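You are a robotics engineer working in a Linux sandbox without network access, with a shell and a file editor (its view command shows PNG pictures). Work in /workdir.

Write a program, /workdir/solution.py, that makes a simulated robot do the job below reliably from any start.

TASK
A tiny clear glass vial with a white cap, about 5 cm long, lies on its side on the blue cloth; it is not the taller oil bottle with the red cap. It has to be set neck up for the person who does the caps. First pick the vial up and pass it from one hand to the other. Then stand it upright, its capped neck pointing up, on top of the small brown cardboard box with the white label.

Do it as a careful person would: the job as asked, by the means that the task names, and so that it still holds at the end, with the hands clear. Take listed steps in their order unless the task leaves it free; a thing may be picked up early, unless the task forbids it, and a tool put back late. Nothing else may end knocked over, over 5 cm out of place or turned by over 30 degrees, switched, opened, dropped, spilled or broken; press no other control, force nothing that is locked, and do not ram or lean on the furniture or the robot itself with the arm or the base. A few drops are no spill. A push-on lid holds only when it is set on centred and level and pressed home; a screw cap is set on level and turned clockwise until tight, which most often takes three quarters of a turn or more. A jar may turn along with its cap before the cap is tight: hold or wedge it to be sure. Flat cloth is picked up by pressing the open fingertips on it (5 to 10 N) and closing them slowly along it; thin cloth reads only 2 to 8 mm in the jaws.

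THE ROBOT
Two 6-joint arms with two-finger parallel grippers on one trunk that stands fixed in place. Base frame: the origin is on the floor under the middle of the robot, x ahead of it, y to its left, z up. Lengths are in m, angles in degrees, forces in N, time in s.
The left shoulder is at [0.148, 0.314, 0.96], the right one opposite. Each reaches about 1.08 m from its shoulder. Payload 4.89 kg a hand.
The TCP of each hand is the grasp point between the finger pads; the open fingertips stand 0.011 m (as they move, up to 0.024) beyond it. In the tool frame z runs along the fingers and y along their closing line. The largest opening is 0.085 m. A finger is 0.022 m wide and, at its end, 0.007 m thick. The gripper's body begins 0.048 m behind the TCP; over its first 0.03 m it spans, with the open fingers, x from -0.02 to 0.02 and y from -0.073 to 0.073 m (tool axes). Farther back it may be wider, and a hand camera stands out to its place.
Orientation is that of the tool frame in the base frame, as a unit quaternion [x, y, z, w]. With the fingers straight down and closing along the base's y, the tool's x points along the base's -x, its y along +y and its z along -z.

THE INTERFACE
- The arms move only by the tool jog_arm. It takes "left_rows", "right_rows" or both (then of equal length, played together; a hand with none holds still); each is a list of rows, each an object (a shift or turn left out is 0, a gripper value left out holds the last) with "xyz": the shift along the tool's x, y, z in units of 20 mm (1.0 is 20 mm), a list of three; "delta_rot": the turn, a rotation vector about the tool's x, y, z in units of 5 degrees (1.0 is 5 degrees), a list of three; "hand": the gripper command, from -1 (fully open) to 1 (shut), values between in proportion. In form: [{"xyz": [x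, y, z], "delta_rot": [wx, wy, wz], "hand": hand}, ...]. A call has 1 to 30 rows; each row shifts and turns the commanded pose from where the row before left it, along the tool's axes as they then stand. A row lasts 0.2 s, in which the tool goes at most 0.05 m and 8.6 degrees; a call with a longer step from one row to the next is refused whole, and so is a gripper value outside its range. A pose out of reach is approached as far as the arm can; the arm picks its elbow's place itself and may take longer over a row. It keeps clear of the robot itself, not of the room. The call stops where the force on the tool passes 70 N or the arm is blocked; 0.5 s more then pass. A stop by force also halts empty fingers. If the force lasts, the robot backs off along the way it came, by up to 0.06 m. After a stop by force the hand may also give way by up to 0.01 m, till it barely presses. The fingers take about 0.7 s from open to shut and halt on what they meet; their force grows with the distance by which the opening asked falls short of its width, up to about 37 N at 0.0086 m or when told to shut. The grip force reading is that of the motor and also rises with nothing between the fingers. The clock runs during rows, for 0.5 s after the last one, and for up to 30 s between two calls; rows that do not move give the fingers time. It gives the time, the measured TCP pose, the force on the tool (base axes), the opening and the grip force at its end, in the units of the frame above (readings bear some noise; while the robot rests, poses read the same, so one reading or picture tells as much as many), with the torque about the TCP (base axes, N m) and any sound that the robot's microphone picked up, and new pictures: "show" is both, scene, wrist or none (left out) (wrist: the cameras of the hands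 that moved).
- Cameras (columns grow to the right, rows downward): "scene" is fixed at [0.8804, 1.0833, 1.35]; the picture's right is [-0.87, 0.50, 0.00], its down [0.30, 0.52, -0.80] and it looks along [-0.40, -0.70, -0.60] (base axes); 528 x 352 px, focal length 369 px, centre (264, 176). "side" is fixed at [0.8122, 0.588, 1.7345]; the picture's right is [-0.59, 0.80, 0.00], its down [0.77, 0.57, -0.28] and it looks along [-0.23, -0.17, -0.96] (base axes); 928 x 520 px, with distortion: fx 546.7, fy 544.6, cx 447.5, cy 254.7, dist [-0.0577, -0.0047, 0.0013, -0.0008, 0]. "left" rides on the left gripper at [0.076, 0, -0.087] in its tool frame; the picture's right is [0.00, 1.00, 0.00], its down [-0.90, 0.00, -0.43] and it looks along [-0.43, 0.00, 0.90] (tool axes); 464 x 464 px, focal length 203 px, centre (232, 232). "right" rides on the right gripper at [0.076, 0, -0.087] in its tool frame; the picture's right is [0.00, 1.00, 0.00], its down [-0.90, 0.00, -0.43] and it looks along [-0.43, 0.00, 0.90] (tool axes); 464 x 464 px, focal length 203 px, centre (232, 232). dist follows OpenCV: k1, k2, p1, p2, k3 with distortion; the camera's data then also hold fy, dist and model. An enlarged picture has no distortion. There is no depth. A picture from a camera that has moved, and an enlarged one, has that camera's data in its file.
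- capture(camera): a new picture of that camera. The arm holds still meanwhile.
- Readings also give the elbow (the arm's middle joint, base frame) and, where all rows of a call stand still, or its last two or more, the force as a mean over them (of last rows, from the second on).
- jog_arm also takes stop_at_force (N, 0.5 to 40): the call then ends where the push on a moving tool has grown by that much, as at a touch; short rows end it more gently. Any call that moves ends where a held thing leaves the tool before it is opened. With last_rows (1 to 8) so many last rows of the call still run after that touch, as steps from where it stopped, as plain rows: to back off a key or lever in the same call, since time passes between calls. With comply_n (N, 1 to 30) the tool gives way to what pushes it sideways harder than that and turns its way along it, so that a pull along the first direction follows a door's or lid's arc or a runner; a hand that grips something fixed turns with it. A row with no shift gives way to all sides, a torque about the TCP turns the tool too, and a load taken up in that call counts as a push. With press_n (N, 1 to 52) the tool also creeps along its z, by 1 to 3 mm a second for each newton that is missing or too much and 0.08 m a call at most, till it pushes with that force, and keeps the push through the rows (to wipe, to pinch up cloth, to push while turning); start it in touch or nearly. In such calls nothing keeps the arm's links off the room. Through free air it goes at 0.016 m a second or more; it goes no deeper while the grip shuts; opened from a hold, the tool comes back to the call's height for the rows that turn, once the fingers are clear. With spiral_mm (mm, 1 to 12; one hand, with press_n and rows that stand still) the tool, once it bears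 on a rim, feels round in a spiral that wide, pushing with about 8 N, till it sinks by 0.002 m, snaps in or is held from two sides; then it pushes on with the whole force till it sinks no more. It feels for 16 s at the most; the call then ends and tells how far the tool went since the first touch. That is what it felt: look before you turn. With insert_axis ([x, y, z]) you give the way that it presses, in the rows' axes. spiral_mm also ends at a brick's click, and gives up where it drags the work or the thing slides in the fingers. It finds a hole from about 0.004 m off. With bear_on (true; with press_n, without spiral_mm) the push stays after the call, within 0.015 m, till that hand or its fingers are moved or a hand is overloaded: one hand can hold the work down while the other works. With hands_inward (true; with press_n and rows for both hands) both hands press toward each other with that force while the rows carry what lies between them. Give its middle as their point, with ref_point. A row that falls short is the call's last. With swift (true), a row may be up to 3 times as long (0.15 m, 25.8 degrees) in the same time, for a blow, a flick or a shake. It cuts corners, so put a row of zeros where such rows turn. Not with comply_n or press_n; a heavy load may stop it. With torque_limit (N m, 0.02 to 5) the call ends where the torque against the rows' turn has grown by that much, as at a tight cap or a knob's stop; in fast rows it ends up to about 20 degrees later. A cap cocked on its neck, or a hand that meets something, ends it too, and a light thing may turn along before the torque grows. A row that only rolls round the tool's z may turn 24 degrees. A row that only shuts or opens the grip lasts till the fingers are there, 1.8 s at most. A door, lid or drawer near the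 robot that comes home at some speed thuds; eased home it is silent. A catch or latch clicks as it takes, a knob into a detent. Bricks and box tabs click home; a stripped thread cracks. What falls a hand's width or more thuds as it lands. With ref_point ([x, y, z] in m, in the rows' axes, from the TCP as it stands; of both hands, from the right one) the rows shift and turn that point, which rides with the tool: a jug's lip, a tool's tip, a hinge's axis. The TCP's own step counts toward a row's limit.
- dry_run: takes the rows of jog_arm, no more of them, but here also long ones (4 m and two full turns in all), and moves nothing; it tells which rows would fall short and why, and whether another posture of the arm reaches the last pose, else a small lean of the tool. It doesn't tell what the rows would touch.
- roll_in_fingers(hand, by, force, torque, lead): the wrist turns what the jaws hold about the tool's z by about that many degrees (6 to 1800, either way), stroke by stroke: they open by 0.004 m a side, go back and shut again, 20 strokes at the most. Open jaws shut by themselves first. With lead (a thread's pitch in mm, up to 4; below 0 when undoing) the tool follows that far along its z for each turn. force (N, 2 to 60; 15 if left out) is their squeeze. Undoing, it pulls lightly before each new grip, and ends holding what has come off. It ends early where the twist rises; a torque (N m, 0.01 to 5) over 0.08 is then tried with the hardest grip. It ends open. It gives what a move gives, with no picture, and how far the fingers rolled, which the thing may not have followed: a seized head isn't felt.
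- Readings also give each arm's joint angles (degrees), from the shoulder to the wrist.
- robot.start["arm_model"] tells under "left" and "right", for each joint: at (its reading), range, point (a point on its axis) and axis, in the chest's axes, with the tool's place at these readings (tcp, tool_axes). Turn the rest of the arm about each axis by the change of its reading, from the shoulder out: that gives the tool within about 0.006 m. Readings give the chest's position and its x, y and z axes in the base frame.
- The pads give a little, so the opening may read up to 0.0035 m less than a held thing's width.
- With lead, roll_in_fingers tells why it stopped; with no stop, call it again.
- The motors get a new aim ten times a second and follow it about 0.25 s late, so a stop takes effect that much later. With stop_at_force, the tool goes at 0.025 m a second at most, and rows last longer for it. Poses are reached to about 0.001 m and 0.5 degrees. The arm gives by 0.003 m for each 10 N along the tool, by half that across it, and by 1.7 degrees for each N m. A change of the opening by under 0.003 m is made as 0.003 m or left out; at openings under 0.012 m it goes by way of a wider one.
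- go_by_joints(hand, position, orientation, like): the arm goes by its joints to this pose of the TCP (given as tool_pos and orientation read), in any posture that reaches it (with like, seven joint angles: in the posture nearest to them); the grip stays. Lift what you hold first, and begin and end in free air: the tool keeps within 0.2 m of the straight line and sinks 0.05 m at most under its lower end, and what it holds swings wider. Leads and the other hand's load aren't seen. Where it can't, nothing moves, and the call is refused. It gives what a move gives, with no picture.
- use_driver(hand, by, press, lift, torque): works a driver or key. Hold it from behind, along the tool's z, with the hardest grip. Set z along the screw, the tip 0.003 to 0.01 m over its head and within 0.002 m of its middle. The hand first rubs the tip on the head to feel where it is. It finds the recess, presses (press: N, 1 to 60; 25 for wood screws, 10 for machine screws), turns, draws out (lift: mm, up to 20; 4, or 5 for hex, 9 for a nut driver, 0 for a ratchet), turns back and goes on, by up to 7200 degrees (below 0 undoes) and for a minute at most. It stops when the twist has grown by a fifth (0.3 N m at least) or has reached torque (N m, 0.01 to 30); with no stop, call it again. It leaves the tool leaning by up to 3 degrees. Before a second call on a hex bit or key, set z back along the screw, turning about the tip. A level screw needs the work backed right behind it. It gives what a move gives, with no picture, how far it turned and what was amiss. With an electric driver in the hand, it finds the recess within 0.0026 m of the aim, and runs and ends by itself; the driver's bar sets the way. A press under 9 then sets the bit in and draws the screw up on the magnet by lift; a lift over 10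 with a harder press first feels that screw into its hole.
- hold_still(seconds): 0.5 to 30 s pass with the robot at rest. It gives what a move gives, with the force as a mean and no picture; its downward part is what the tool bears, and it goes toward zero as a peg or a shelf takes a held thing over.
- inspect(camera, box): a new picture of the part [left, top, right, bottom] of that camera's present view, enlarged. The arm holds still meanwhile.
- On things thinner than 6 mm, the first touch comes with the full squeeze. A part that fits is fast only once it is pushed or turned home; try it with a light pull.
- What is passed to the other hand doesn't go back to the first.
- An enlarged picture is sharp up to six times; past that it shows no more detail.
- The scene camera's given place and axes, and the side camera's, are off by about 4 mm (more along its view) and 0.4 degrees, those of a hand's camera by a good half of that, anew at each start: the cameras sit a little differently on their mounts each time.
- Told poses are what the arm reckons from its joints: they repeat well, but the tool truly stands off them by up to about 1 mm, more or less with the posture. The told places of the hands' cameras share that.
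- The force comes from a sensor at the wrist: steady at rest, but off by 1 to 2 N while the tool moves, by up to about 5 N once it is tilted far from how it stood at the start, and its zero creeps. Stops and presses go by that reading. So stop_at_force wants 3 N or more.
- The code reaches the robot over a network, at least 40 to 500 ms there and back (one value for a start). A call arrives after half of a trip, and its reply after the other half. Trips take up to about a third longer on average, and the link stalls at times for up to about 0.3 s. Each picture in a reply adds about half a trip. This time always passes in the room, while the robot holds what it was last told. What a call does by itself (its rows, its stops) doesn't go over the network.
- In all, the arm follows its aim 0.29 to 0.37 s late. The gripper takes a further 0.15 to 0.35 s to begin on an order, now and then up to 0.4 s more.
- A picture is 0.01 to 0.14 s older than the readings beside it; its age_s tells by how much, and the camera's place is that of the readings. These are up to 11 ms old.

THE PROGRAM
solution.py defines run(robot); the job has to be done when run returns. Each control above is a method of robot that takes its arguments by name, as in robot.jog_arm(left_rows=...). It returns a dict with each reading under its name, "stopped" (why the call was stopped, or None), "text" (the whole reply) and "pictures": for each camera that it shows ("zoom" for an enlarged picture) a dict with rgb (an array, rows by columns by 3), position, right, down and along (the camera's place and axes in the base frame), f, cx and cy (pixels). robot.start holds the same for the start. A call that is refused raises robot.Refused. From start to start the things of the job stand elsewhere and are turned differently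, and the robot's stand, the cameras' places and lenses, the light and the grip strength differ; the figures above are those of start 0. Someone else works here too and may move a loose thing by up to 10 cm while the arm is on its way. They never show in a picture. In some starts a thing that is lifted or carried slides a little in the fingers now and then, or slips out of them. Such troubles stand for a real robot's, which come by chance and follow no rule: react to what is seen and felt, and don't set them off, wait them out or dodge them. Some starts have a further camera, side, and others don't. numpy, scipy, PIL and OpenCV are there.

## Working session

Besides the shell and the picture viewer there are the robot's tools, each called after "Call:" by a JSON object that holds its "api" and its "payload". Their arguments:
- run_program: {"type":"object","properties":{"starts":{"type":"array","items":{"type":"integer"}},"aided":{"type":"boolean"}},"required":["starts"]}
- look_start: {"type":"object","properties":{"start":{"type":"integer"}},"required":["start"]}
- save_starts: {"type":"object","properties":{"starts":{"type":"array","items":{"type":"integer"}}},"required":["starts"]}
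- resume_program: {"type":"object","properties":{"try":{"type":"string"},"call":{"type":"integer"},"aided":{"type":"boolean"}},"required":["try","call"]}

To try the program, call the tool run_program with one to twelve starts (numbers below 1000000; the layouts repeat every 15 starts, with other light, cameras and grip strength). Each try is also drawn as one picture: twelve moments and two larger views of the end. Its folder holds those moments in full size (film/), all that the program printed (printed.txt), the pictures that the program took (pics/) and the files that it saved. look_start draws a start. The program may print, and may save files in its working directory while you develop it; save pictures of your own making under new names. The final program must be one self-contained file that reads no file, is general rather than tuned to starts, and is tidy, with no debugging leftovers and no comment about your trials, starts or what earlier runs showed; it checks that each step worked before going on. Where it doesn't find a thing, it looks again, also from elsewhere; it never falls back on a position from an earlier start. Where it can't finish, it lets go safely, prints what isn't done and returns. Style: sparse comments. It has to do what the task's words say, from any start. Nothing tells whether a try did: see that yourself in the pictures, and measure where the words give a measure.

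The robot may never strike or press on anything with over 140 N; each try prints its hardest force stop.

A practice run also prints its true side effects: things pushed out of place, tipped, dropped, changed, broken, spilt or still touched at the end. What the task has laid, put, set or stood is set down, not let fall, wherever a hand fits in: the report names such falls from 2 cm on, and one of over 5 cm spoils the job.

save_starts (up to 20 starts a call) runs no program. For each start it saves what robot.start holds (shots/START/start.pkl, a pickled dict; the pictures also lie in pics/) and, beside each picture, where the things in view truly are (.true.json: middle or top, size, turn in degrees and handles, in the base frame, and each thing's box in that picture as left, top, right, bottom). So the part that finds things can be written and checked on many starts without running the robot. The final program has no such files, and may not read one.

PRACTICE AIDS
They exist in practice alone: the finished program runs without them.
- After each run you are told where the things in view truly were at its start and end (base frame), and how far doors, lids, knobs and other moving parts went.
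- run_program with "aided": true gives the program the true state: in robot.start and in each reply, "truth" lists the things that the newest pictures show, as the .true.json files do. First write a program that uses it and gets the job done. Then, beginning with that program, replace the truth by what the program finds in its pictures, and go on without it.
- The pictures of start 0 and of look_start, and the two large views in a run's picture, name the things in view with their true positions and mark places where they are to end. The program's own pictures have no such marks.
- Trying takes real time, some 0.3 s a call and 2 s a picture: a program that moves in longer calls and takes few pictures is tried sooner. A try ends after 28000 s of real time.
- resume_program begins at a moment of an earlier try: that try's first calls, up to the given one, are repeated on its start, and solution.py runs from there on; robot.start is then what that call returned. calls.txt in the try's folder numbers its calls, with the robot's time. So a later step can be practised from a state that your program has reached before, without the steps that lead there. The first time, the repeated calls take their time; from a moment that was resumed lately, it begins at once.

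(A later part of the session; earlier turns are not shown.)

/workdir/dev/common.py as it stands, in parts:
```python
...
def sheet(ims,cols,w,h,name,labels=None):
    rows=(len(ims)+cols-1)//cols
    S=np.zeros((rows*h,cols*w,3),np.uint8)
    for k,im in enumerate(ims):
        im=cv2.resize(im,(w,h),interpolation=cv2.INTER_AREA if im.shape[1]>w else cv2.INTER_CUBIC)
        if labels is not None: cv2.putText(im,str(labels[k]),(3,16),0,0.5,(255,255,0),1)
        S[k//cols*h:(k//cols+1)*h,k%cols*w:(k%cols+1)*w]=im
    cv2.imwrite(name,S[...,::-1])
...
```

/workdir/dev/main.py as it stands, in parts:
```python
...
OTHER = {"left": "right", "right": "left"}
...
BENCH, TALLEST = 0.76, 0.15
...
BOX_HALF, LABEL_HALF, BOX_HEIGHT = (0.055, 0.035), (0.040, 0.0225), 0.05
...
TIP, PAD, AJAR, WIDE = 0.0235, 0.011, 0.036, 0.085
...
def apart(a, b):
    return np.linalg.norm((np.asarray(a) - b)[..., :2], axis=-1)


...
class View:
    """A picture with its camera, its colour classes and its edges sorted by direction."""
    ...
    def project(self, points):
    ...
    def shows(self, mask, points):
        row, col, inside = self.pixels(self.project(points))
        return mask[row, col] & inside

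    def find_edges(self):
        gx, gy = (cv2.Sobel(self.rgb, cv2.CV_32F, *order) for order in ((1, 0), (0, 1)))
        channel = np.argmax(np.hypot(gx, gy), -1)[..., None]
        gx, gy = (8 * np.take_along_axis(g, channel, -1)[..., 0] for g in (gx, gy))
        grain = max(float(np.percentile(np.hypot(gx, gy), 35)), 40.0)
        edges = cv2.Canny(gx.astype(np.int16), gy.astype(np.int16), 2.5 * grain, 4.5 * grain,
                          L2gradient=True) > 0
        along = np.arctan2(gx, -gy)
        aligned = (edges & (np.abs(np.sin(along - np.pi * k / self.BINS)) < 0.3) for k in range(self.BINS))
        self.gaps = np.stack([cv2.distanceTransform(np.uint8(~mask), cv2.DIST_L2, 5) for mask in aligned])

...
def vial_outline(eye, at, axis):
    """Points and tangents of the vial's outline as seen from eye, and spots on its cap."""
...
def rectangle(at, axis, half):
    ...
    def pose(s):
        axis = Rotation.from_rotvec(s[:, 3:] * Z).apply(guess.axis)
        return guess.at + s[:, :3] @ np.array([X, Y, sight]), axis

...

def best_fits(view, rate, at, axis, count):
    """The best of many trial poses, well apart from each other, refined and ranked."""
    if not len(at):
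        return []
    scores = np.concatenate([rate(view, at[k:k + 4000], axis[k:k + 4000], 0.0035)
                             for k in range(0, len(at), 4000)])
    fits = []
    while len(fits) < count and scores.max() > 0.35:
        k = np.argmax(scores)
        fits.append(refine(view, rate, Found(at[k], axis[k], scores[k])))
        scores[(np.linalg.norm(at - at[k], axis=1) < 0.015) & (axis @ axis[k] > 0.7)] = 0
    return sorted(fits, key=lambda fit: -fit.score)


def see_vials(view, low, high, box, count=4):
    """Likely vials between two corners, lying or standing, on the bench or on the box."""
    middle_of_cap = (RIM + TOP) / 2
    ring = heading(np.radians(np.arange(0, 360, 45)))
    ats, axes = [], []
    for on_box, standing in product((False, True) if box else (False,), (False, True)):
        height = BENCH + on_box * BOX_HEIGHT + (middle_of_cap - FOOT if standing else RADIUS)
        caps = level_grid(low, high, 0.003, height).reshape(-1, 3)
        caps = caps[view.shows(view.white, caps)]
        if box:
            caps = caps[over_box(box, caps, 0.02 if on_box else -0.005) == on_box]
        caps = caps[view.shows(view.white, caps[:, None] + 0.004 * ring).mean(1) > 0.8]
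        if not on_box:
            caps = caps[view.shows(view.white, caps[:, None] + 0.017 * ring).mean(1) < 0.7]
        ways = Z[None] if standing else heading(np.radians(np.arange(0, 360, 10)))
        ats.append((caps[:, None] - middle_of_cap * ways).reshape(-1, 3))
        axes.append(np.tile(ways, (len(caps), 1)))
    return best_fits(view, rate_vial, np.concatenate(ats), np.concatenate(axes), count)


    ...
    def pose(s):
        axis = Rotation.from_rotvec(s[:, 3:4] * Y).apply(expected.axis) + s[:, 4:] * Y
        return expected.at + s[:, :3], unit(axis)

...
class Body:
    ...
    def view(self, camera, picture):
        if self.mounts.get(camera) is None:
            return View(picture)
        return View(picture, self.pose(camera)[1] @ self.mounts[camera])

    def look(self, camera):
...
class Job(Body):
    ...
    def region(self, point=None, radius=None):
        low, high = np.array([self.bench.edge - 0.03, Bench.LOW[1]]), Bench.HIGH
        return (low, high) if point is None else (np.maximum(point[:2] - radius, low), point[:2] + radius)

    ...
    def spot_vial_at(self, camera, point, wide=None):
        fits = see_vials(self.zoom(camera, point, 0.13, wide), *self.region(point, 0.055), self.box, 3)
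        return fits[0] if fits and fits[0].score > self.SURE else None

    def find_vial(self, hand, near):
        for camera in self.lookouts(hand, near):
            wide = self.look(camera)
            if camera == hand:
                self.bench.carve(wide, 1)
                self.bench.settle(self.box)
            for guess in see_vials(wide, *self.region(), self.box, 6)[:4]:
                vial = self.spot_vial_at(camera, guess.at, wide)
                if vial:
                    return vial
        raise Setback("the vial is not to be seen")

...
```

```bash
cd /workdir && cat dev/harness.py dev/mk.sh dev/common.py dev/t4.py; ls runs | tail -20; ls shots
```

```text
# ======== test harness (development only) ========
import builtins, pickle, time, traceback
def _log(*a):
    with open('log.txt', 'a') as f: builtins.print(*a, file=f)
def _r(v, n=4): return np.round(np.asarray(v, float), n).tolist()
_T = {}
_shots = []
def _truth(r):
    for t in r.get('truth') or []: _T[t['name']] = t
def _tv():
    v = _T.get('small glass vial')
    if not v: return None
    c = np.array(v['centre']); cap = _T.get('white vial cap')
    a = np.array(cap['centre']) - c if cap else None
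    return c, (unit(a) if a is not None and abs(np.linalg.norm(a) - 0.022) < 0.003 else np.zeros(3)), v['tilt']
class _Wrap:
    def __init__(s, robot):
        s.r = robot; s.start = robot.start; s.Refused = robot.Refused; _truth(robot.start)
        s.rng = np.random.default_rng(int(abs(robot.start['left_tool_pos'][0]) * 1e4) + SEED)
        s.drops = [DROPS[s.rng.integers(len(DROPS))]] if DROPS else []
        s.armed = False
    def jog_arm(s, **k):
        h = 'left' if 'left_rows' in k else 'right'; rows = k[h + '_rows']
        if s.armed and len(rows) > 1:
            s.armed = False; n = int(s.rng.integers(1, len(rows) + 1))
            s.r.jog_arm(**{h + '_rows': rows[:n]})
            r = s.r.jog_arm(**{h + '_rows': [{'hand': 0.5}]})
            r = s.r.hold_still(seconds=1); r = s.r.jog_arm(**{h + '_rows': [{'hand': 1}]}); _truth(r)
            _log('### DROP', h, r[h + '_tool_pos'], _tv()); return r
        r = s.r.jog_arm(**k); _truth(r)
        _log('    jog', h, len(rows), 't', r['time'], r[h + '_tool_pos'], 'w', r[h + '_grip_width'], 'F', r[h + '_wrist_force'], 'el', r[h + '_elbow'][:2], r['stopped'] and 'STOP ' + r['stopped'][:90], [l for l in r['text'].split('\n') if 'sound' in l or 'heard' in l] or '')
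        return r
    def hold_still(s, **k):
        r = s.r.hold_still(**k); _truth(r); return r
    def capture(s, **k):
        r = s.r.capture(**k); _truth(r); return r
    def inspect(s, **k):
        r = s.r.inspect(**k); _truth(r); return r
    def __getattr__(s, n): return getattr(s.r, n)
def _f(x): return x and '%s %s %.2f' % (_r(x.at), _r(x.axis, 2), x.score)
def _hook(name, after):
    f = globals()[name]
    def g(*a, **k):
        t = time.process_time(); out = f(*a, **k); after(out, time.process_time() - t, *a); return out
    globals()[name] = g
def _pic(v): return dict(v.picture, position=v.eye, rgb=cv2.imencode('.png', v.picture['rgb'])[1])
def _vials(out, t, view, low, high, box, *a):
    tv = _tv(); _shots.append(dict(kind='vial', pics=[_pic(view)], low=low, high=high, box=box and tuple(box), out=[tuple(o) for o in out], truth=tv))
    _log('  see_vials #%d %.1fs' % (len(_shots) - 1, t), 'zoom' if high[1] - low[1] < 0.5 else 'wide', _f(out[0]) if out else None, [round(float(o.score), 2) for o in out[1:]], 'ERR', tv and out and _r((out[0].at - tv[0]) * 1000, 1))
def _box(out, t, view, *a):
    b = _T.get('sealed box of earth screws'); _shots.append(dict(kind='box', pics=[_pic(view)], args=a, out=out and tuple(out), truth=b))
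    _log('  see_box #%d %.1fs' % (len(_shots) - 1, t), _f(out), 'ERR', b and out and _r((out.at - b['centre'] - 0.025 * Z) * 1000, 1))
def _held(out, t, views, at, axes, exp):
    tv = _tv(); _shots.append(dict(kind='held', pics=[_pic(v) for v in views], at=at, axes=axes, exp=tuple(exp), out=tuple(out), truth=tv))
    _log('  see_held #%d %.1fs' % (len(_shots) - 1, t), _f(out), 'ERR', tv and (_r((at + axes @ out.at - tv[0]) * 1000, 1), 'tilt %.1f true %s' % (degrees_between(axes @ out.axis, Z), tv[2])))
_hook('see_vials', _vials); _hook('see_box', _box); _hook('see_held_vial', _held)
_hook('mount_error', lambda out, t, *a: _log('  mount', out is not None and _r(out * 1000, 1)))
_stage = []
def _method(name):
    f = getattr(Job, name)
    def g(self, *a, **k):
        if name == 'travel':
            if self.holder == a[0] and _stage and _stage[-1] in self.robot.drops:
                self.robot.drops.remove(_stage[-1]); self.robot.armed = True
            return f(self, *a, **k)
        tv = _tv(); _log(name, a[0] if a and isinstance(a[0], str) else '', 'edge', self.bench.edge and round(self.bench.edge, 3), 'vial', tv and (_r(tv[0]), _r(tv[1], 2)))
        _stage.append(name)
        try: return f(self, *a, **k)
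        except Setback as e:
            if name == 'attempt': _log('SETBACK', e)
            raise
        finally:
            _stage.pop(); _T['job'] = self
    setattr(Job, name, g)
for _n in 'attempt survey find_vial pick_up hand_over set_down regroup let_go travel'.split(): _method(_n)
_run = run
def run(robot):
    try: _run(_Wrap(robot))
    except Exception:
        _log(traceback.format_exc()); raise
    finally:
        b = _T.get('sealed box of earth screws'); tv = _tv(); j = _T.get('job')
        _log('END', tv and (_r((tv[0] - b['centre']) * 1000, 0), tv[2]))
        pickle.dump(dict(shots=_shots, heights=j.bench.heights, edge=j.bench.edge, box=j.box and tuple(j.box)), open('shots.pkl', 'wb'))
#!/bin/bash
# usage: mk.sh "['hand_over','set_down']" seed
cd /workdir; cat dev/main.py dev/harness.py > solution.py; echo "DROPS = ${1:-[]}; SEED = ${2:-0}" >> solution.py; python3 -c "import solution"
import json,pickle,glob,numpy as np,cv2
def truth(i):
    T={}
    for f in sorted(glob.glob(f'/workdir/shots/{i}/pics/*.true.json')):
        for t in json.load(open(f))['things']:
            T.setdefault(t['name'],dict(t,seen=[]))['seen'].append(f.split('_')[-1].split('.')[0])
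    return T
def start(i): return pickle.load(open(f'/workdir/shots/{i}/start.pkl','rb'))
def sheet(ims,cols,w,h,name,labels=None):
    rows=(len(ims)+cols-1)//cols
    S=np.zeros((rows*h,cols*w,3),np.uint8)
    for k,im in enumerate(ims):
        im=cv2.resize(im,(w,h),interpolation=cv2.INTER_AREA if im.shape[1]>w else cv2.INTER_CUBIC)
        if labels is not None: cv2.putText(im,str(labels[k]),(3,16),0,0.5,(255,255,0),1)
        S[k//cols*h:(k//cols+1)*h,k%cols*w:(k%cols+1)*w]=im
    cv2.imwrite(name,S[...,::-1])
def project(c,P):
    P=np.asarray(P,float)-c['position']
    z=P@np.asarray(c['along']); x=P@np.asarray(c['right'])/z; y=P@np.asarray(c['down'])/z
    if c.get('dist') is not None:
        k1,k2,p1,p2,k3=c['dist']; r=x*x+y*y; g=1+k1*r+k2*r*r+k3*r**3
        x,y=x*g+2*p1*x*y+p2*(r+2*x*x),y*g+p1*(r+2*y*y)+2*p2*x*y
    return np.stack([c['cx']+c['f']*x,c['cy']+c.get('fy',c['f'])*y],-1)
def ray(c,u,v):
    x=(u-c['cx'])/c['f'];y=(v-c['cy'])/c.get('fy',c['f'])
    if c.get('dist') is not None:
        x,y=cv2.undistortPoints(np.array([[[x,y]]],float),np.eye(3),np.array(c['dist'],float))[0,0]
    d=np.asarray(c['along'])+x*np.asarray(c['right'])+y*np.asarray(c['down']); return d/np.linalg.norm(d)
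def onz(c,u,v,z):
    d=ray(c,u,v); return c['position']+d*(z-c['position'][2])/d[2]
def off(i): return np.array(truth(i)['small glass vial']['centre'])-[0.771,0.726,0.768]
from common import *
from main import *
import time
D=[]
for i in range(13):
    s=start(i);o=[]
    for h in OTHER:
        A=Arm(s['arm_model'][h],s['chest position'])
        p=np.array(s[h+'_tool_pos']);R=Rotation.from_quat(s[h+'_orientation']).as_matrix()
        C,u,e=A.solve(p,R); m=mount_error(View(s['pictures'][h]),p,R,0.085); D.append(m)
        o+= [np.round((C[-1]-s[h+'_elbow'])*1000,1),round(float(e),3),np.round(m*1000,1)]
    print(i,*o)
print(np.mean(D,0)*1000)
for f in sorted(glob.glob('../runs/004*/shots.pkl')):
    o=[]
    for s in pickle.load(open(f,'rb')):
        if s['tag'] in('mid','high'):
            c=np.array([t for t in s['truth'] if t['name'].startswith('small glass')][0]['centre'])
            t=time.time();v=View(s['pic']); lo=np.array([c[0]-0.3,-0.55]); b=see_box(v,lo,Bench.HIGH)
            F=see_vials(v,lo,Bench.HIGH,b,6)
            o+=[s['tag'],b and round(b.score,2),['%.2f%s'%(x.score,'*' if apart(x.at,c)<0.015 else '') for x in F[:4]],round(time.time()-t,1)]
    print(*o)
002_start3
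003_start0
004_start1
004_start10
004_start11
004_start12
004_start2
004_start3
004_start4
004_start5
004_start6
004_start7
004_start8
004_start9
0
1
10
11
12
13
14
15
16
17
18
19
2
3
4
5
6
7
8
9
```

```bash
cd /workdir && bash dev/mk.sh && echo ok
```

```text
ok
```

Call:
{"api": "run_program", "payload": {"starts": [0,1], "aided": true}}

```text
start 0: the program ran to its end; ended at 85 s after 66 calls; force stops 0; side effects: none; picture: runs/005_start0/film.png
truly, at the start (base frame, m): small glass vial middle [0.771, 0.726, 0.768], turned 95.0 degrees; sealed box of earth screws middle [0.542, 0.191, 0.785], turned 6.0 degrees; phone middle [0.649, 0.564, 0.764], turned -90.0 degrees; glasses case lid middle [0.632, 0.65, 0.783], turned to -0.0 degrees (shut 0.0, open 115.0); glasses case middle [0.632, 0.65, 0.767], turned -91.0 degrees
truly, at the end (base frame, m): small glass vial middle [0.543, 0.193, 0.836], turned 155.0 degrees; sealed box of earth screws middle [0.542, 0.191, 0.785], turned 6.0 degrees; white vial cap middle [0.543, 0.193, 0.858], turned 155.0 degrees; phone middle [0.649, 0.564, 0.764], turned -90.0 degrees; steel bracket middle [0.845, 0.446, 0.816], turned -44.0 degrees; glasses case lid middle [0.632, 0.65, 0.783], turned to -0.0 degrees (shut 0.0, open 115.0); steel bracket middle [0.875, 0.409, 0.808], turned -74.0 degrees; steel bracket middle [0.863, 0.473, 0.813], turned -31.0 degrees; glasses case middle [0.632, 0.65, 0.767], turned -91.0 degrees; steel bracket middle [0.877, 0.447, 0.787], turned -41.0 degrees; steel bracket middle [0.889, 0.436, 0.819], turned -34.0 degrees; steel bracket middle [0.862, 0.264, 0.77], turned -45.0 degrees; steel bracket middle [0.892, 0.423, 0.794], turned -36.0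 degrees; steel bracket middle [0.9, 0.391, 0.795], turned -28.0 degrees; steel bracket middle [0.887, 0.3, 0.77], turned 136.0 degrees; steel bracket middle [0.903, 0.466, 0.788], turned -50.0 degrees
truly, parts that move: glasses case lid turns from 0 (shut) to 115 (open) degrees: -0 at the start, -0 to -0 on the way, -0 at the end; door key turns from -35 (shut) to 35 (open) degrees: -0 at the start, -0 to -0 on the way, -0 at the end; padlock key turns from -35 (shut) to 35 (open) degrees: 0 at the start, 0 to 0 on the way, 0 at the end; locker key turns from -35 (shut) to 35 (open) degrees: -0 at the start, -0 to -0 on the way, -0 at the end; red key fob turns from -35 (shut) to 35 (open) degrees: 0 at the start, 0 to 0 on the way, 0 at the end
Done: the vial was passed from hand to hand and stands cap up on the box.

start 1: the program ran to its end; ended at 70 s after 53 calls; force stops 0; side effects: none; picture: runs/005_start1/film.png
truly, at the start (base frame, m): small glass vial middle [0.671, 0.726, 0.768], turned 95.0 degrees; sealed box of earth screws middle [0.506, 0.208, 0.785], turned -53.0 degrees; phone middle [0.549, 0.564, 0.764], turned -90.0 degrees; glasses case lid middle [0.532, 0.65, 0.783], turned to -0.0 degrees (shut 0.0, open 115.0); glasses case middle [0.532, 0.65, 0.767], turned -91.0 degrees; folded tissue middle [0.517, 0.761, 0.766], its own corners [[0.476, 0.789, 0.76], [0.475, 0.787, 0.761], [0.475, 0.785, 0.761], [0.479, 0.79, 0.762]], 27% lying open; steel bracket middle [0.762, 0.264, 0.77], turned -45.0 degrees; cotton swab middle [0.59, 0.718, 0.762], turned 170.0 degrees; padlock key middle [0.576, 0.738, 0.761], turned to 0.0 degrees (shut -35.0, open 35.0); key bunch middle [0.572, 0.762, 0.763], turned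 -90.0 degrees; steel bracket middle [0.8, -0.122, 0.781], turned -157.0 degrees; steel bracket middle [0.787, 0.3, 0.77], turned 136.0 degrees; red key fob middle [0.541, 0.797, 0.764], turned to 0.0 degrees (shut -35.0, open 35.0); door key middle [0.602, 0.752, 0.761], turned to -0.0 degrees (shut -35.0, open 35.0); steel bracket middle [0.807, -0.148, 0.802], turned -140.0 degrees
truly, at the end (base frame, m): small glass vial middle [0.506, 0.211, 0.836], turned 153.0 degrees; sealed box of earth screws middle [0.506, 0.208, 0.785], turned -53.0 degrees; white vial cap middle [0.506, 0.211, 0.858], turned 153.0 degrees; phone middle [0.549, 0.564, 0.764], turned -90.0 degrees; glasses case lid middle [0.532, 0.65, 0.783], turned to -0.0 degrees (shut 0.0, open 115.0); glasses case middle [0.532, 0.65, 0.767], turned -91.0 degrees; steel bracket middle [0.745, 0.446, 0.816], turned -44.0 degrees; steel bracket middle [0.763, 0.473, 0.813], turned -31.0 degrees; steel bracket middle [0.775, 0.409, 0.808], turned -74.0 degrees; steel bracket middle [0.777, 0.447, 0.787], turned -41.0 degrees; steel bracket middle [0.789, 0.436, 0.819], turned -34.0 degrees; steel bracket middle [0.792, 0.423, 0.794], turned -36.0 degrees; cotton swab middle [0.59, 0.718, 0.762], turned 170.0 degrees; steel bracket middle [0.803, 0.466, 0.788], turned -50.0 degrees; steel bracket middle [0.8, 0.391, 0.795], turned -28.0 degrees; padlock key middle [0.576, 0.738, 0.761], turned to 0.0 degrees (shut -35.0, open 35.0)
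truly, parts that move: glasses case lid turns from 0 (shut) to 115 (open) degrees: -0 at the start, -0 to -0 on the way, -0 at the end; padlock key turns from -35 (shut) to 35 (open) degrees: 0 at the start, 0 to 0 on the way, 0 at the end; red key fob turns from -35 (shut) to 35 (open) degrees: 0 at the start, 0 to 0 on the way, 0 at the end; door key turns from -35 (shut) to 35 (open) degrees: -0 at the start, -0 to -0 on the way, -0 at the end; locker key turns from -35 (shut) to 35 (open) degrees: -0 at the start, -0 to -0 on the way, -0 at the end
Done: the vial was passed from hand to hand and stands cap up on the box.
```

```bash
cd /workdir && cut -c1-190 runs/005_start0/log.txt; echo ------; grep -v jog runs/005_start1/log.txt | cut -c1-190
```

```text
attempt  edge None vial ([0.771, 0.726, 0.768], [0.0, 0.0, 0.0])
survey  edge None vial ([0.771, 0.726, 0.768], [0.0, 0.0, 0.0])
  mount [0.5, 3.0, -3.4]
    jog right 8 t 3.5 [0.59, -0.0501, 1.0305] w 0.0851 F [-0.2, -0.3, 0.0] el [0.195, -0.3551] None 
  mount [-1.2, 1.3, 0.1]
    jog left 11 t 7.8 [0.5901, 0.3799, 1.0297] w 0.0851 F [0.0, 0.1, -0.2] el [0.1001, 0.42] None 
  see_box #0 0.2s [0.5395, 0.1863, 0.8164] [1.0, 0.1, 0.0] 0.86 ERR [-2.5, -4.7, 6.4]
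find_vial left edge 0.5 vial ([0.771, 0.726, 0.768], [0.0, 0.0, 0.0])
    jog left 10 t 11.5 [0.79, 0.601, 0.9612] w 0.0851 F [0.3, -0.5, 0.0] el [0.2988, 0.52] None 
  see_vials #1 0.5s wide [0.9593, 0.7788, 0.7782] [0.0, 0.0, 1.0] 0.62 [0.61, 0.61, 0.6, 0.59, 0.58] ERR [188.3, 52.8, 10.2]
  see_vials #2 0.2s zoom [0.9683, 0.7849, 0.7754] [0.0, 0.0, 1.0] 0.51 [0.48, 0.36] ERR [197.3, 58.9, 7.4]
  see_vials #3 0.2s zoom [0.9135, 0.7425, 0.7889] [0.0, 0.0, 1.0] 0.53 [0.52, 0.4] ERR [142.5, 16.5, 20.9]
  see_vials #4 0.2s zoom [0.955, 0.3833, 0.7881] [-0.83, 0.56, 0.0] 0.44 [0.37, 0.27] ERR [184.0, -342.7, 20.1]
  see_vials #5 0.2s zoom [0.9581, 0.3803, 0.7846] [-0.83, 0.56, 0.0] 0.40 [0.36, 0.34] ERR [187.1, -345.7, 16.6]
  see_vials #6 1.4s wide [0.7756, 0.5158, 0.7554] [0.0, 0.0, 1.0] 0.59 [0.54, 0.54, 0.54, 0.53, 0.51] ERR [4.6, -210.2, -12.6]
  see_vials #7 0.2s zoom [0.8334, 0.4628, 0.7708] [-0.73, 0.68, 0.0] 0.53 [0.48, 0.45] ERR [62.4, -263.2, 2.8]
  see_vials #8 0.3s zoom [0.5515, 0.2082, 0.8119] [-0.99, -0.11, 0.0] 0.52 [0.49, 0.48] ERR [-219.5, -517.8, 43.9]
  see_vials #9 0.2s zoom [0.5528, 0.2102, 0.8168] [-0.99, -0.12, 0.0] 0.53 [0.43, 0.38] ERR [-218.2, -515.8, 48.8]
  see_vials #10 0.2s zoom [0.9204, -0.1496, 0.7636] [0.99, 0.13, 0.0] 0.48 [0.45, 0.41] ERR [149.4, -875.6, -4.4]
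  see_vials #11 1.6s wide [0.7594, 0.717, 0.7604] [-1.0, -0.09, 0.0] 0.73 [0.71, 0.57, 0.56, 0.55, 0.48] ERR [-11.6, -9.0, -7.6]
  see_vials #12 0.1s zoom [0.7639, 0.7293, 0.7785] [-1.0, -0.1, 0.0] 0.94 [0.83, 0.3] ERR [-7.1, 3.3, 10.5]
pick_up left edge 0.5 vial ([0.771, 0.726, 0.768], [-1.0, -0.09, 0.0])
    jog left 1 t 22.1 [0.7899, 0.6008, 0.9615] w 0.0367 F [0.2, -0.3, -0.1] el [0.2979, 0.52] None 
    jog left 6 t 24.8 [0.7772, 0.7309, 0.8536] w 0.0367 F [0.3, -0.3, 0.3] el [0.324, 0.585] None 
  see_vials #13 0.1s zoom [0.7691, 0.7248, 0.7674] [-1.0, -0.1, 0.0] 0.91 [0.63, 0.49] ERR [-1.9, -1.2, -0.6]
    jog left 2 t 26.8 [0.7833, 0.7259, 0.8427] w 0.0367 F [-0.1, 0.0, 0.2] el [0.3292, 0.5852] None 
  see_vials #14 0.1s zoom [0.769, 0.725, 0.7683] [-0.99, -0.1, 0.0] 0.96 [0.69, 0.34] ERR [-2.0, -1.0, 0.3]
    jog left 2 t 28.7 [0.7834, 0.7262, 0.8331] w 0.0367 F [0.4, -0.3, -0.2] el [0.3311, 0.5861] None 
    jog left 10 t 31.6 [0.7825, 0.7267, 0.7893] w 0.0364 F [0.3, -0.2, 0.2] el [0.3419, 0.594] None 
    jog left 6 t 33.8 [0.7826, 0.7267, 0.7823] w 0.0367 F [0.6, -0.6, 0.4] el [0.3441, 0.5949] STOP stopped in row 6 (left hand): the force on the tool changed by as much as was asked; the c
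    jog left 2 t 35.0 [0.7822, 0.7264, 0.7843] w 0.0367 F [0.2, -0.2, 0.0] el [0.3441, 0.5949] None 
    jog left 1 t 36.6 [0.7822, 0.7263, 0.7843] w 0.0157 F [0.4, 0.1, 0.2] el [0.3441, 0.5949] None 
    jog left 6 t 38.7 [0.783, 0.7257, 0.8243] w 0.0157 F [0.4, -0.2, -0.5] el [0.333, 0.587] None 
hand_over  edge 0.5 vial ([0.772, 0.725, 0.809], [-0.99, -0.13, -0.04])
    jog right 1 t 40.5 [0.5899, -0.0498, 1.0304] w 0.036 F [-0.3, 0.0, -0.2] el [0.195, -0.3551] None 
    jog right 10 t 43.3 [0.6594, 0.2107, 0.9256] w 0.036 F [1.7, -1.2, 1.7] el [0.3339, -0.271] None 
    jog left 25 t 49.7 [0.6587, 0.341, 0.8169] w 0.0157 F [2.1, 1.0, 0.8] el [0.2819, 0.5] None 
    jog right 6 t 51.8 [0.6592, 0.2605, 0.8765] w 0.036 F [1.9, -1.3, 2.0] el [0.356, -0.2361] None 
  see_held #15 0.3s [0.0119, 0.0005, 0.017] [1.0, -0.01, -0.01] 0.78 ERR ([-0.9, -0.3, -0.9], 'tilt 44.6 true 45')
    jog right 3 t 54.7 [0.658, 0.2768, 0.8569] w 0.036 F [2.2, -1.5, 1.5] el [0.363, -0.2239] None 
    jog right 9 t 57.3 [0.6579, 0.3025, 0.8325] w 0.036 F [2.1, -1.7, 1.1] el [0.3709, -0.207] None 
    jog right 1 t 59.0 [0.6582, 0.3024, 0.8326] w 0.0168 F [1.8, -1.5, 1.4] el [0.3709, -0.207] None 
    jog left 1 t 60.4 [0.6587, 0.3412, 0.8168] w 0.0364 F [2.6, 1.2, 0.9] el [0.2807, 0.5] None 
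    jog left 8 t 62.8 [0.6592, 0.3973, 0.8448] w 0.0364 F [2.3, 0.2, 0.9] el [0.263, 0.5128] None 
set_down  edge 0.5 vial ([0.659, 0.321, 0.813], [0.0, -0.68, 0.73])
    jog left 8 t 65.9 [0.5919, 0.3793, 0.8771] w 0.0364 F [2.5, 0.6, 1.3] el [0.227, 0.491] None 
  see_box #16 0.2s [0.5448, 0.1946, 0.8145] [0.99, 0.12, 0.0] 0.76 ERR [2.8, 3.6, 4.5]
    jog right 9 t 69.7 [0.5448, 0.1938, 0.8871] w 0.0168 F [0.5, 0.1, -0.8] el [0.2791, -0.215] None 
  see_box #17 0.2s [0.544, 0.1927, 0.8123] [0.99, 0.11, 0.0] 0.75 ERR [2.0, 1.7, 2.3]
  see_held #18 0.3s [-0.001, 0.0003, 0.0265] [0.04, -0.0, -1.0] 0.75 ERR ([-0.1, 0.2, 0.6], 'tilt 2.4 true 1')
    jog right 3 t 73.2 [0.5442, 0.192, 0.8746] w 0.0168 F [-0.1, 0.1, 0.3] el [0.286, -0.2121] None 
    jog right 13 t 76.3 [0.5442, 0.1922, 0.8632] w 0.0168 F [0.5, -0.2, 0.9] el [0.288, -0.21] STOP stopped in row 12 (right hand): the force on the tool changed by as much as was asked; the
    jog right 1 t 78.9 [0.5442, 0.1922, 0.8632] w 0.0367 F [-0.1, -0.1, 0.0] el [0.288, -0.21] None 
    jog right 9 t 81.5 [0.5438, 0.1928, 0.9331] w 0.0367 F [-0.4, 0.4, -0.5] el [0.276, -0.2209] None 
  see_vials #19 0.3s zoom [0.5446, 0.1943, 0.8382] [0.0, 0.0, 1.0] 0.85 [0.49, 0.39] ERR [1.6, 1.3, 2.2]
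    jog right 10 t 85.2 [0.544, 0.1932, 1.0128] w 0.0367 F [0.2, -0.2, -0.8] el [0.268, -0.2271] None 
END ([1.0, 2.0, 51.0], 0)
------
attempt  edge None vial ([0.671, 0.726, 0.768], [0.0, 0.0, 0.0])
survey  edge None vial ([0.671, 0.726, 0.768], [0.0, 0.0, 0.0])
  mount [1.2, 0.0, -3.2]
  mount [-1.3, 1.0, 1.1]
  see_box #0 0.1s [0.5058, 0.2001, 0.8176] [-0.6, 0.8, 0.0] 0.81 ERR [-0.2, -7.9, 7.6]
find_vial left edge 0.402 vial ([0.671, 0.726, 0.768], [0.0, 0.0, 0.0])
  see_vials #1 0.5s wide [0.6716, 0.7292, 0.7611] [-0.99, -0.12, 0.0] 0.75 [0.63, 0.61, 0.56, 0.5, 0.48] ERR [0.6, 3.2, -6.9]
  see_vials #2 0.1s zoom [0.6702, 0.7249, 0.7707] [-1.0, -0.08, 0.0] 0.97 [0.74, 0.46] ERR [-0.8, -1.1, 2.7]
pick_up left edge 0.402 vial ([0.671, 0.726, 0.768], [-1.0, -0.09, 0.0])
  see_vials #3 0.1s zoom [0.67, 0.7257, 0.768] [-1.0, -0.09, 0.0] 0.92 [0.76, 0.41] ERR [-1.0, -0.3, -0.0]
hand_over  edge 0.402 vial ([0.671, 0.726, 0.809], [-0.99, -0.14, 0.0])
  see_held #4 0.3s [0.0133, -0.0003, 0.0167] [0.99, -0.01, -0.17] 0.78 ERR ([-0.6, -1.1, 0.3], 'tilt 40.1 true 40')
set_down  edge 0.402 vial ([0.563, 0.36, 0.815], [0.05, -0.64, 0.77])
  see_box #5 0.2s [0.5049, 0.2105, 0.8127] [-0.6, 0.8, 0.0] 0.93 ERR [-1.1, 2.5, 2.7]
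  see_box #6 0.2s [0.505, 0.2101, 0.8125] [-0.6, 0.8, 0.0] 0.90 ERR [-1.0, 2.1, 2.5]
  see_held #7 0.3s [0.0001, 0.0003, 0.0289] [0.01, -0.0, -1.0] 0.82 ERR ([-1.4, -0.2, 0.8], 'tilt 0.2 true 1')
  see_vials #8 0.2s zoom [0.5045, 0.2112, 0.8375] [0.0, 0.0, 1.0] 0.88 [0.67, 0.43] ERR [-1.5, 0.2, 1.5]
END ([0.0, 3.0, 51.0], 0)
```

View /workdir/runs/005_start0/film.png

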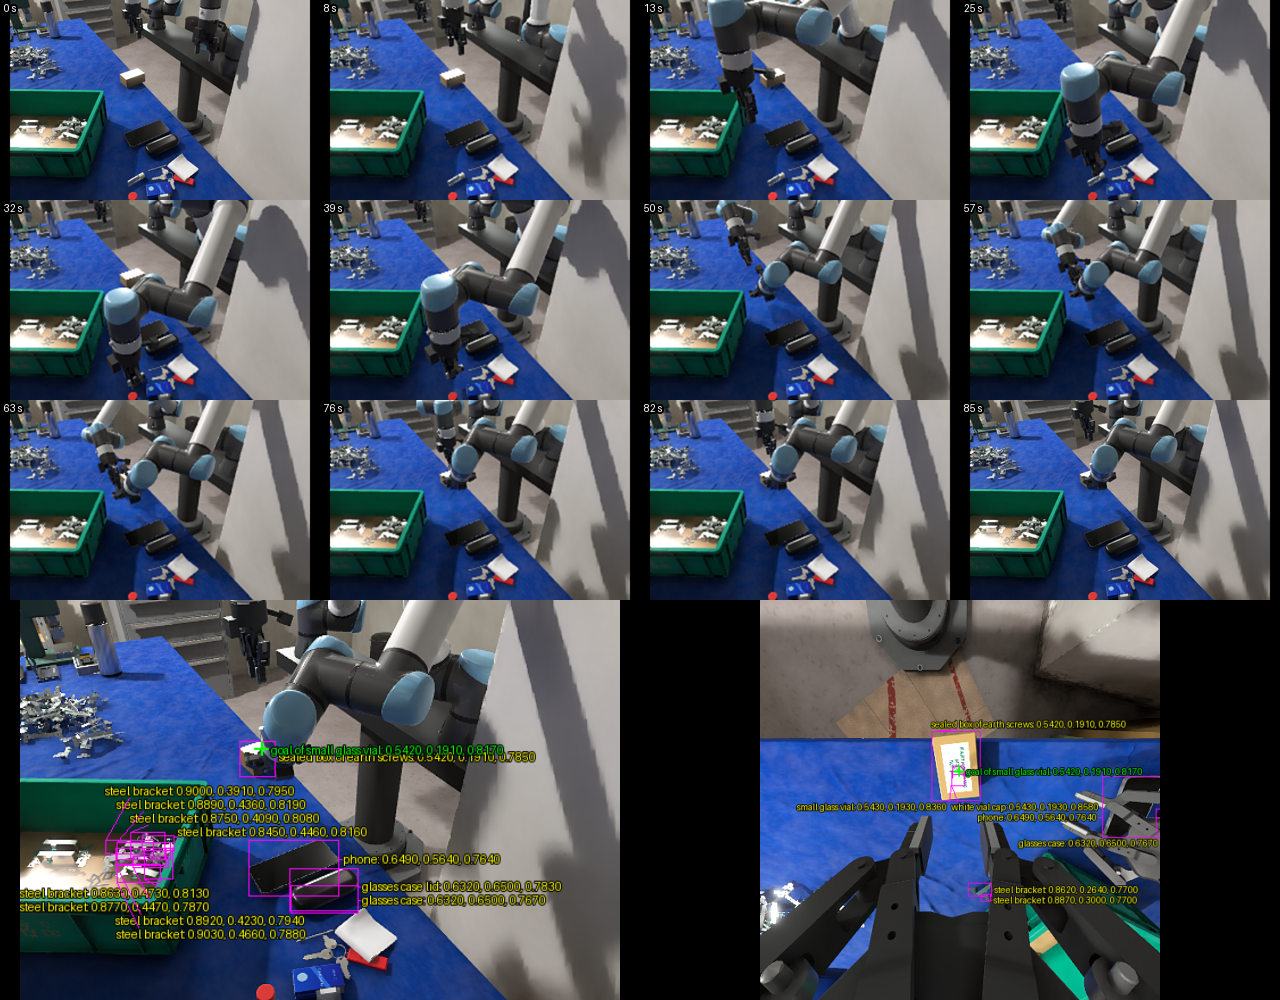

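```bash
cd /workdir/dev && cat > sh.py <<'E'
# usage: sh.py out.png cols size run:idx[,idx] ...
import sys
from common import *
from main import *
def load(run): return pickle.load(open(glob.glob(f'/workdir/runs/{run}/shots.pkl')[0],'rb'))
def dec(p): return dict(p,rgb=cv2.imdecode(p['rgb'],1))
def draw(s,size=464):
    out=[]
    for p in s['pics']:
        v=View(dec(p)); k=size/v.size[0]; im=cv2.resize(v.picture['rgb'],None,fx=k,fy=k,interpolation=cv2.INTER_CUBIC)
        if s['kind']=='vial': F=[(o[0],o[1]) for o in s['out']]
        elif s['kind']=='held': F=[(s['at']+s['axes']@s['out'][0],s['axes']@s['out'][1])]
        else: F=[]
        for n,(a,d) in enumerate(F[:6 if s['kind']=='vial' and s['high'][1]-s['low'][1]>0.2 else 1]):
            for u in v.project(vial_outline(v.eye,a[None],d[None])[0][0])*k: cv2.circle(im,(int(u[0]),int(u[1])),1 if n==0 else 0,(255,0,0) if n==0 else (255,255,0),-1)
        if s['kind']=='box' and s['out']:
            for u in v.project(rectangle(s['out'][0][None],s['out'][1][None],BOX_HALF)[0][0])*k: cv2.circle(im,(int(u[0]),int(u[1])),1,(255,0,0),-1)
        out.append(im)
    return out
if __name__=='__main__':
    ims=[];L=[];size=int(sys.argv[3])
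    for a in sys.argv[4:]:
        run,idx=a.split(':'); D=load(run)
        for i in idx.split(','):
            if i=='h':
                ims.append(cv2.applyColorMap(np.uint8(D['heights']/0.15*255),cv2.COLORMAP_VIRIDIS)[...,::-1]);L.append(run)
            else:
                d=draw(D['shots'][int(i)],size); ims+=d; L+=[run+':'+i]*len(d)
    sheet(ims,int(sys.argv[2]),size,size,sys.argv[1],L)
E
python3 sh.py /tmp/a.png 2 600 005_start0:1,h 005_start1:1,h
```

```text
(no output)
```

View /tmp/a.png

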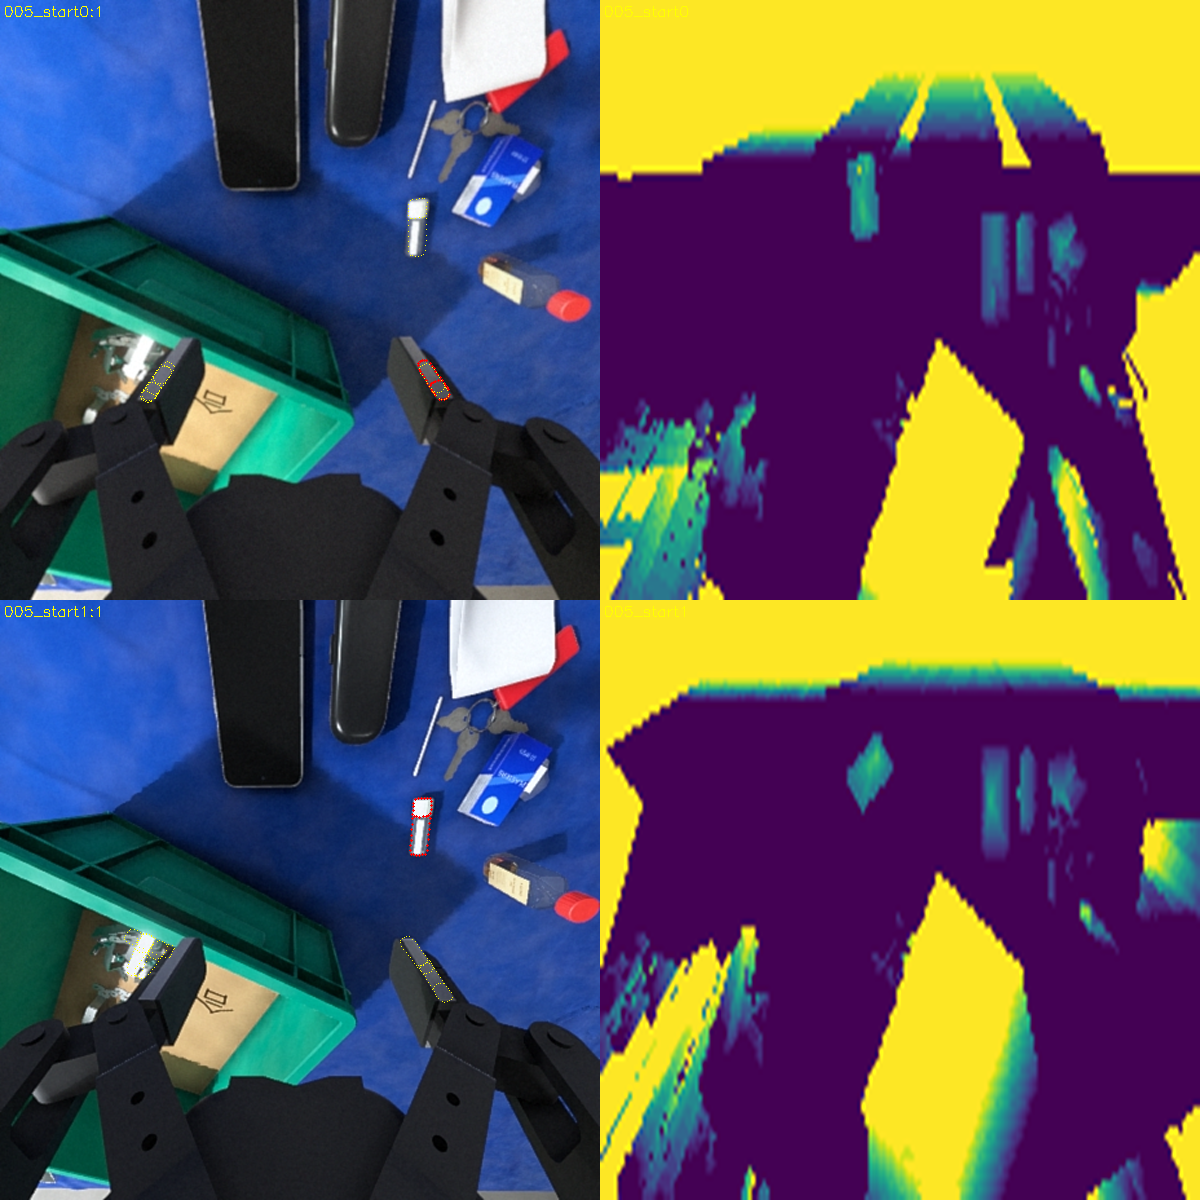

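```bash
cd /workdir/dev && python3 - <<'E'
s=open('main.py').read()
s=s.replace('''    def find_edges(self):
''','''    def ignore(self, corners):
        """Take nothing for white that lies within the outline of these points."""
        if np.all((corners - self.eye) @ self.axes[2] > 0):
            hull = cv2.convexHull(np.int32(self.project(corners)))
            self.white &= cv2.fillConvexPoly(np.ones(self.white.shape, np.uint8), hull, 0) > 0

    def find_edges(self):
''')
s=s.replace('''def best_fits(view, rate, at, axis, count):''','''def best_fits(view, rate, at, axis, count, favour=0.0):''')
s=s.replace('''    scores = np.concatenate([rate(view, at[k:k + 4000], axis[k:k + 4000], 0.0035)
                             for k in range(0, len(at), 4000)])''','''    scores = favour + np.concatenate([rate(view, at[k:k + 4000], axis[k:k + 4000], 0.0035)
                                      for k in range(0, len(at), 4000)])''')
s=s.replace('''    return best_fits(view, rate_vial, np.concatenate(ats), np.concatenate(axes), count)
''','''    at, axis = np.concatenate(ats), np.concatenate(axes)
    cloth_around = view.shows(view.cloth, at[:, None] + 0.04 * ring).mean(1)
    return best_fits(view, rate_vial, at, axis, count, 0.25 * np.maximum(cloth_around, at[:, 2] > BENCH + BOX_HEIGHT))
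''')
s=s.replace('''        if self.mounts.get(camera) is None:
            return View(picture)
        return View(picture, self.pose(camera)[1] @ self.mounts[camera])
''','''        mount = self.mounts.get(camera)
        view = View(picture, 0.0 if mount is None else self.pose(camera)[1] @ mount)
        for hand, sign in product(OTHER, (-1, 1)):
            at, axes = self.pose(hand)
            faces = sign * (self.state[hand + "_grip_width"] / 2 + np.array([0, 0.009]))
            view.ignore(at + np.array(list(product((-PAD, PAD), faces, (-0.03, 0.011)))) @ axes.T)
        return view
''')
s=s.replace('''            for guess in see_vials(wide, *self.region(), self.box, 6)[:4]:
                vial = self.spot_vial_at(camera, guess.at, wide)
                if vial:
                    return vial
''','''            guesses = see_vials(wide, *self.region(), self.box, 8)
            while guesses:
                vial = self.spot_vial_at(camera, guesses[0].at, wide)
                if vial:
                    return vial
                guesses = [guess for guess in guesses if apart(guess.at, guesses[0].at) > 0.025]
''')
open('main.py','w').write(s)
E
cd /workdir; bash dev/mk.sh; cat > dev/rep.sh <<'E'
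#!/bin/bash
# usage: rep.sh 006
for d in /workdir/runs/$1_*; do echo "== $(basename $d) $(grep -c see_vials $d/log.txt) vial looks, $(grep -c see_held $d/log.txt) held looks; $(grep END $d/log.txt)"; grep -E "SETBACK|DROP|Trace|Error|blocked|heard|sound|mount False" $d/log.txt | cut -c1-200; done
E
chmod +x dev/*.sh
```

```text
(no output)
```

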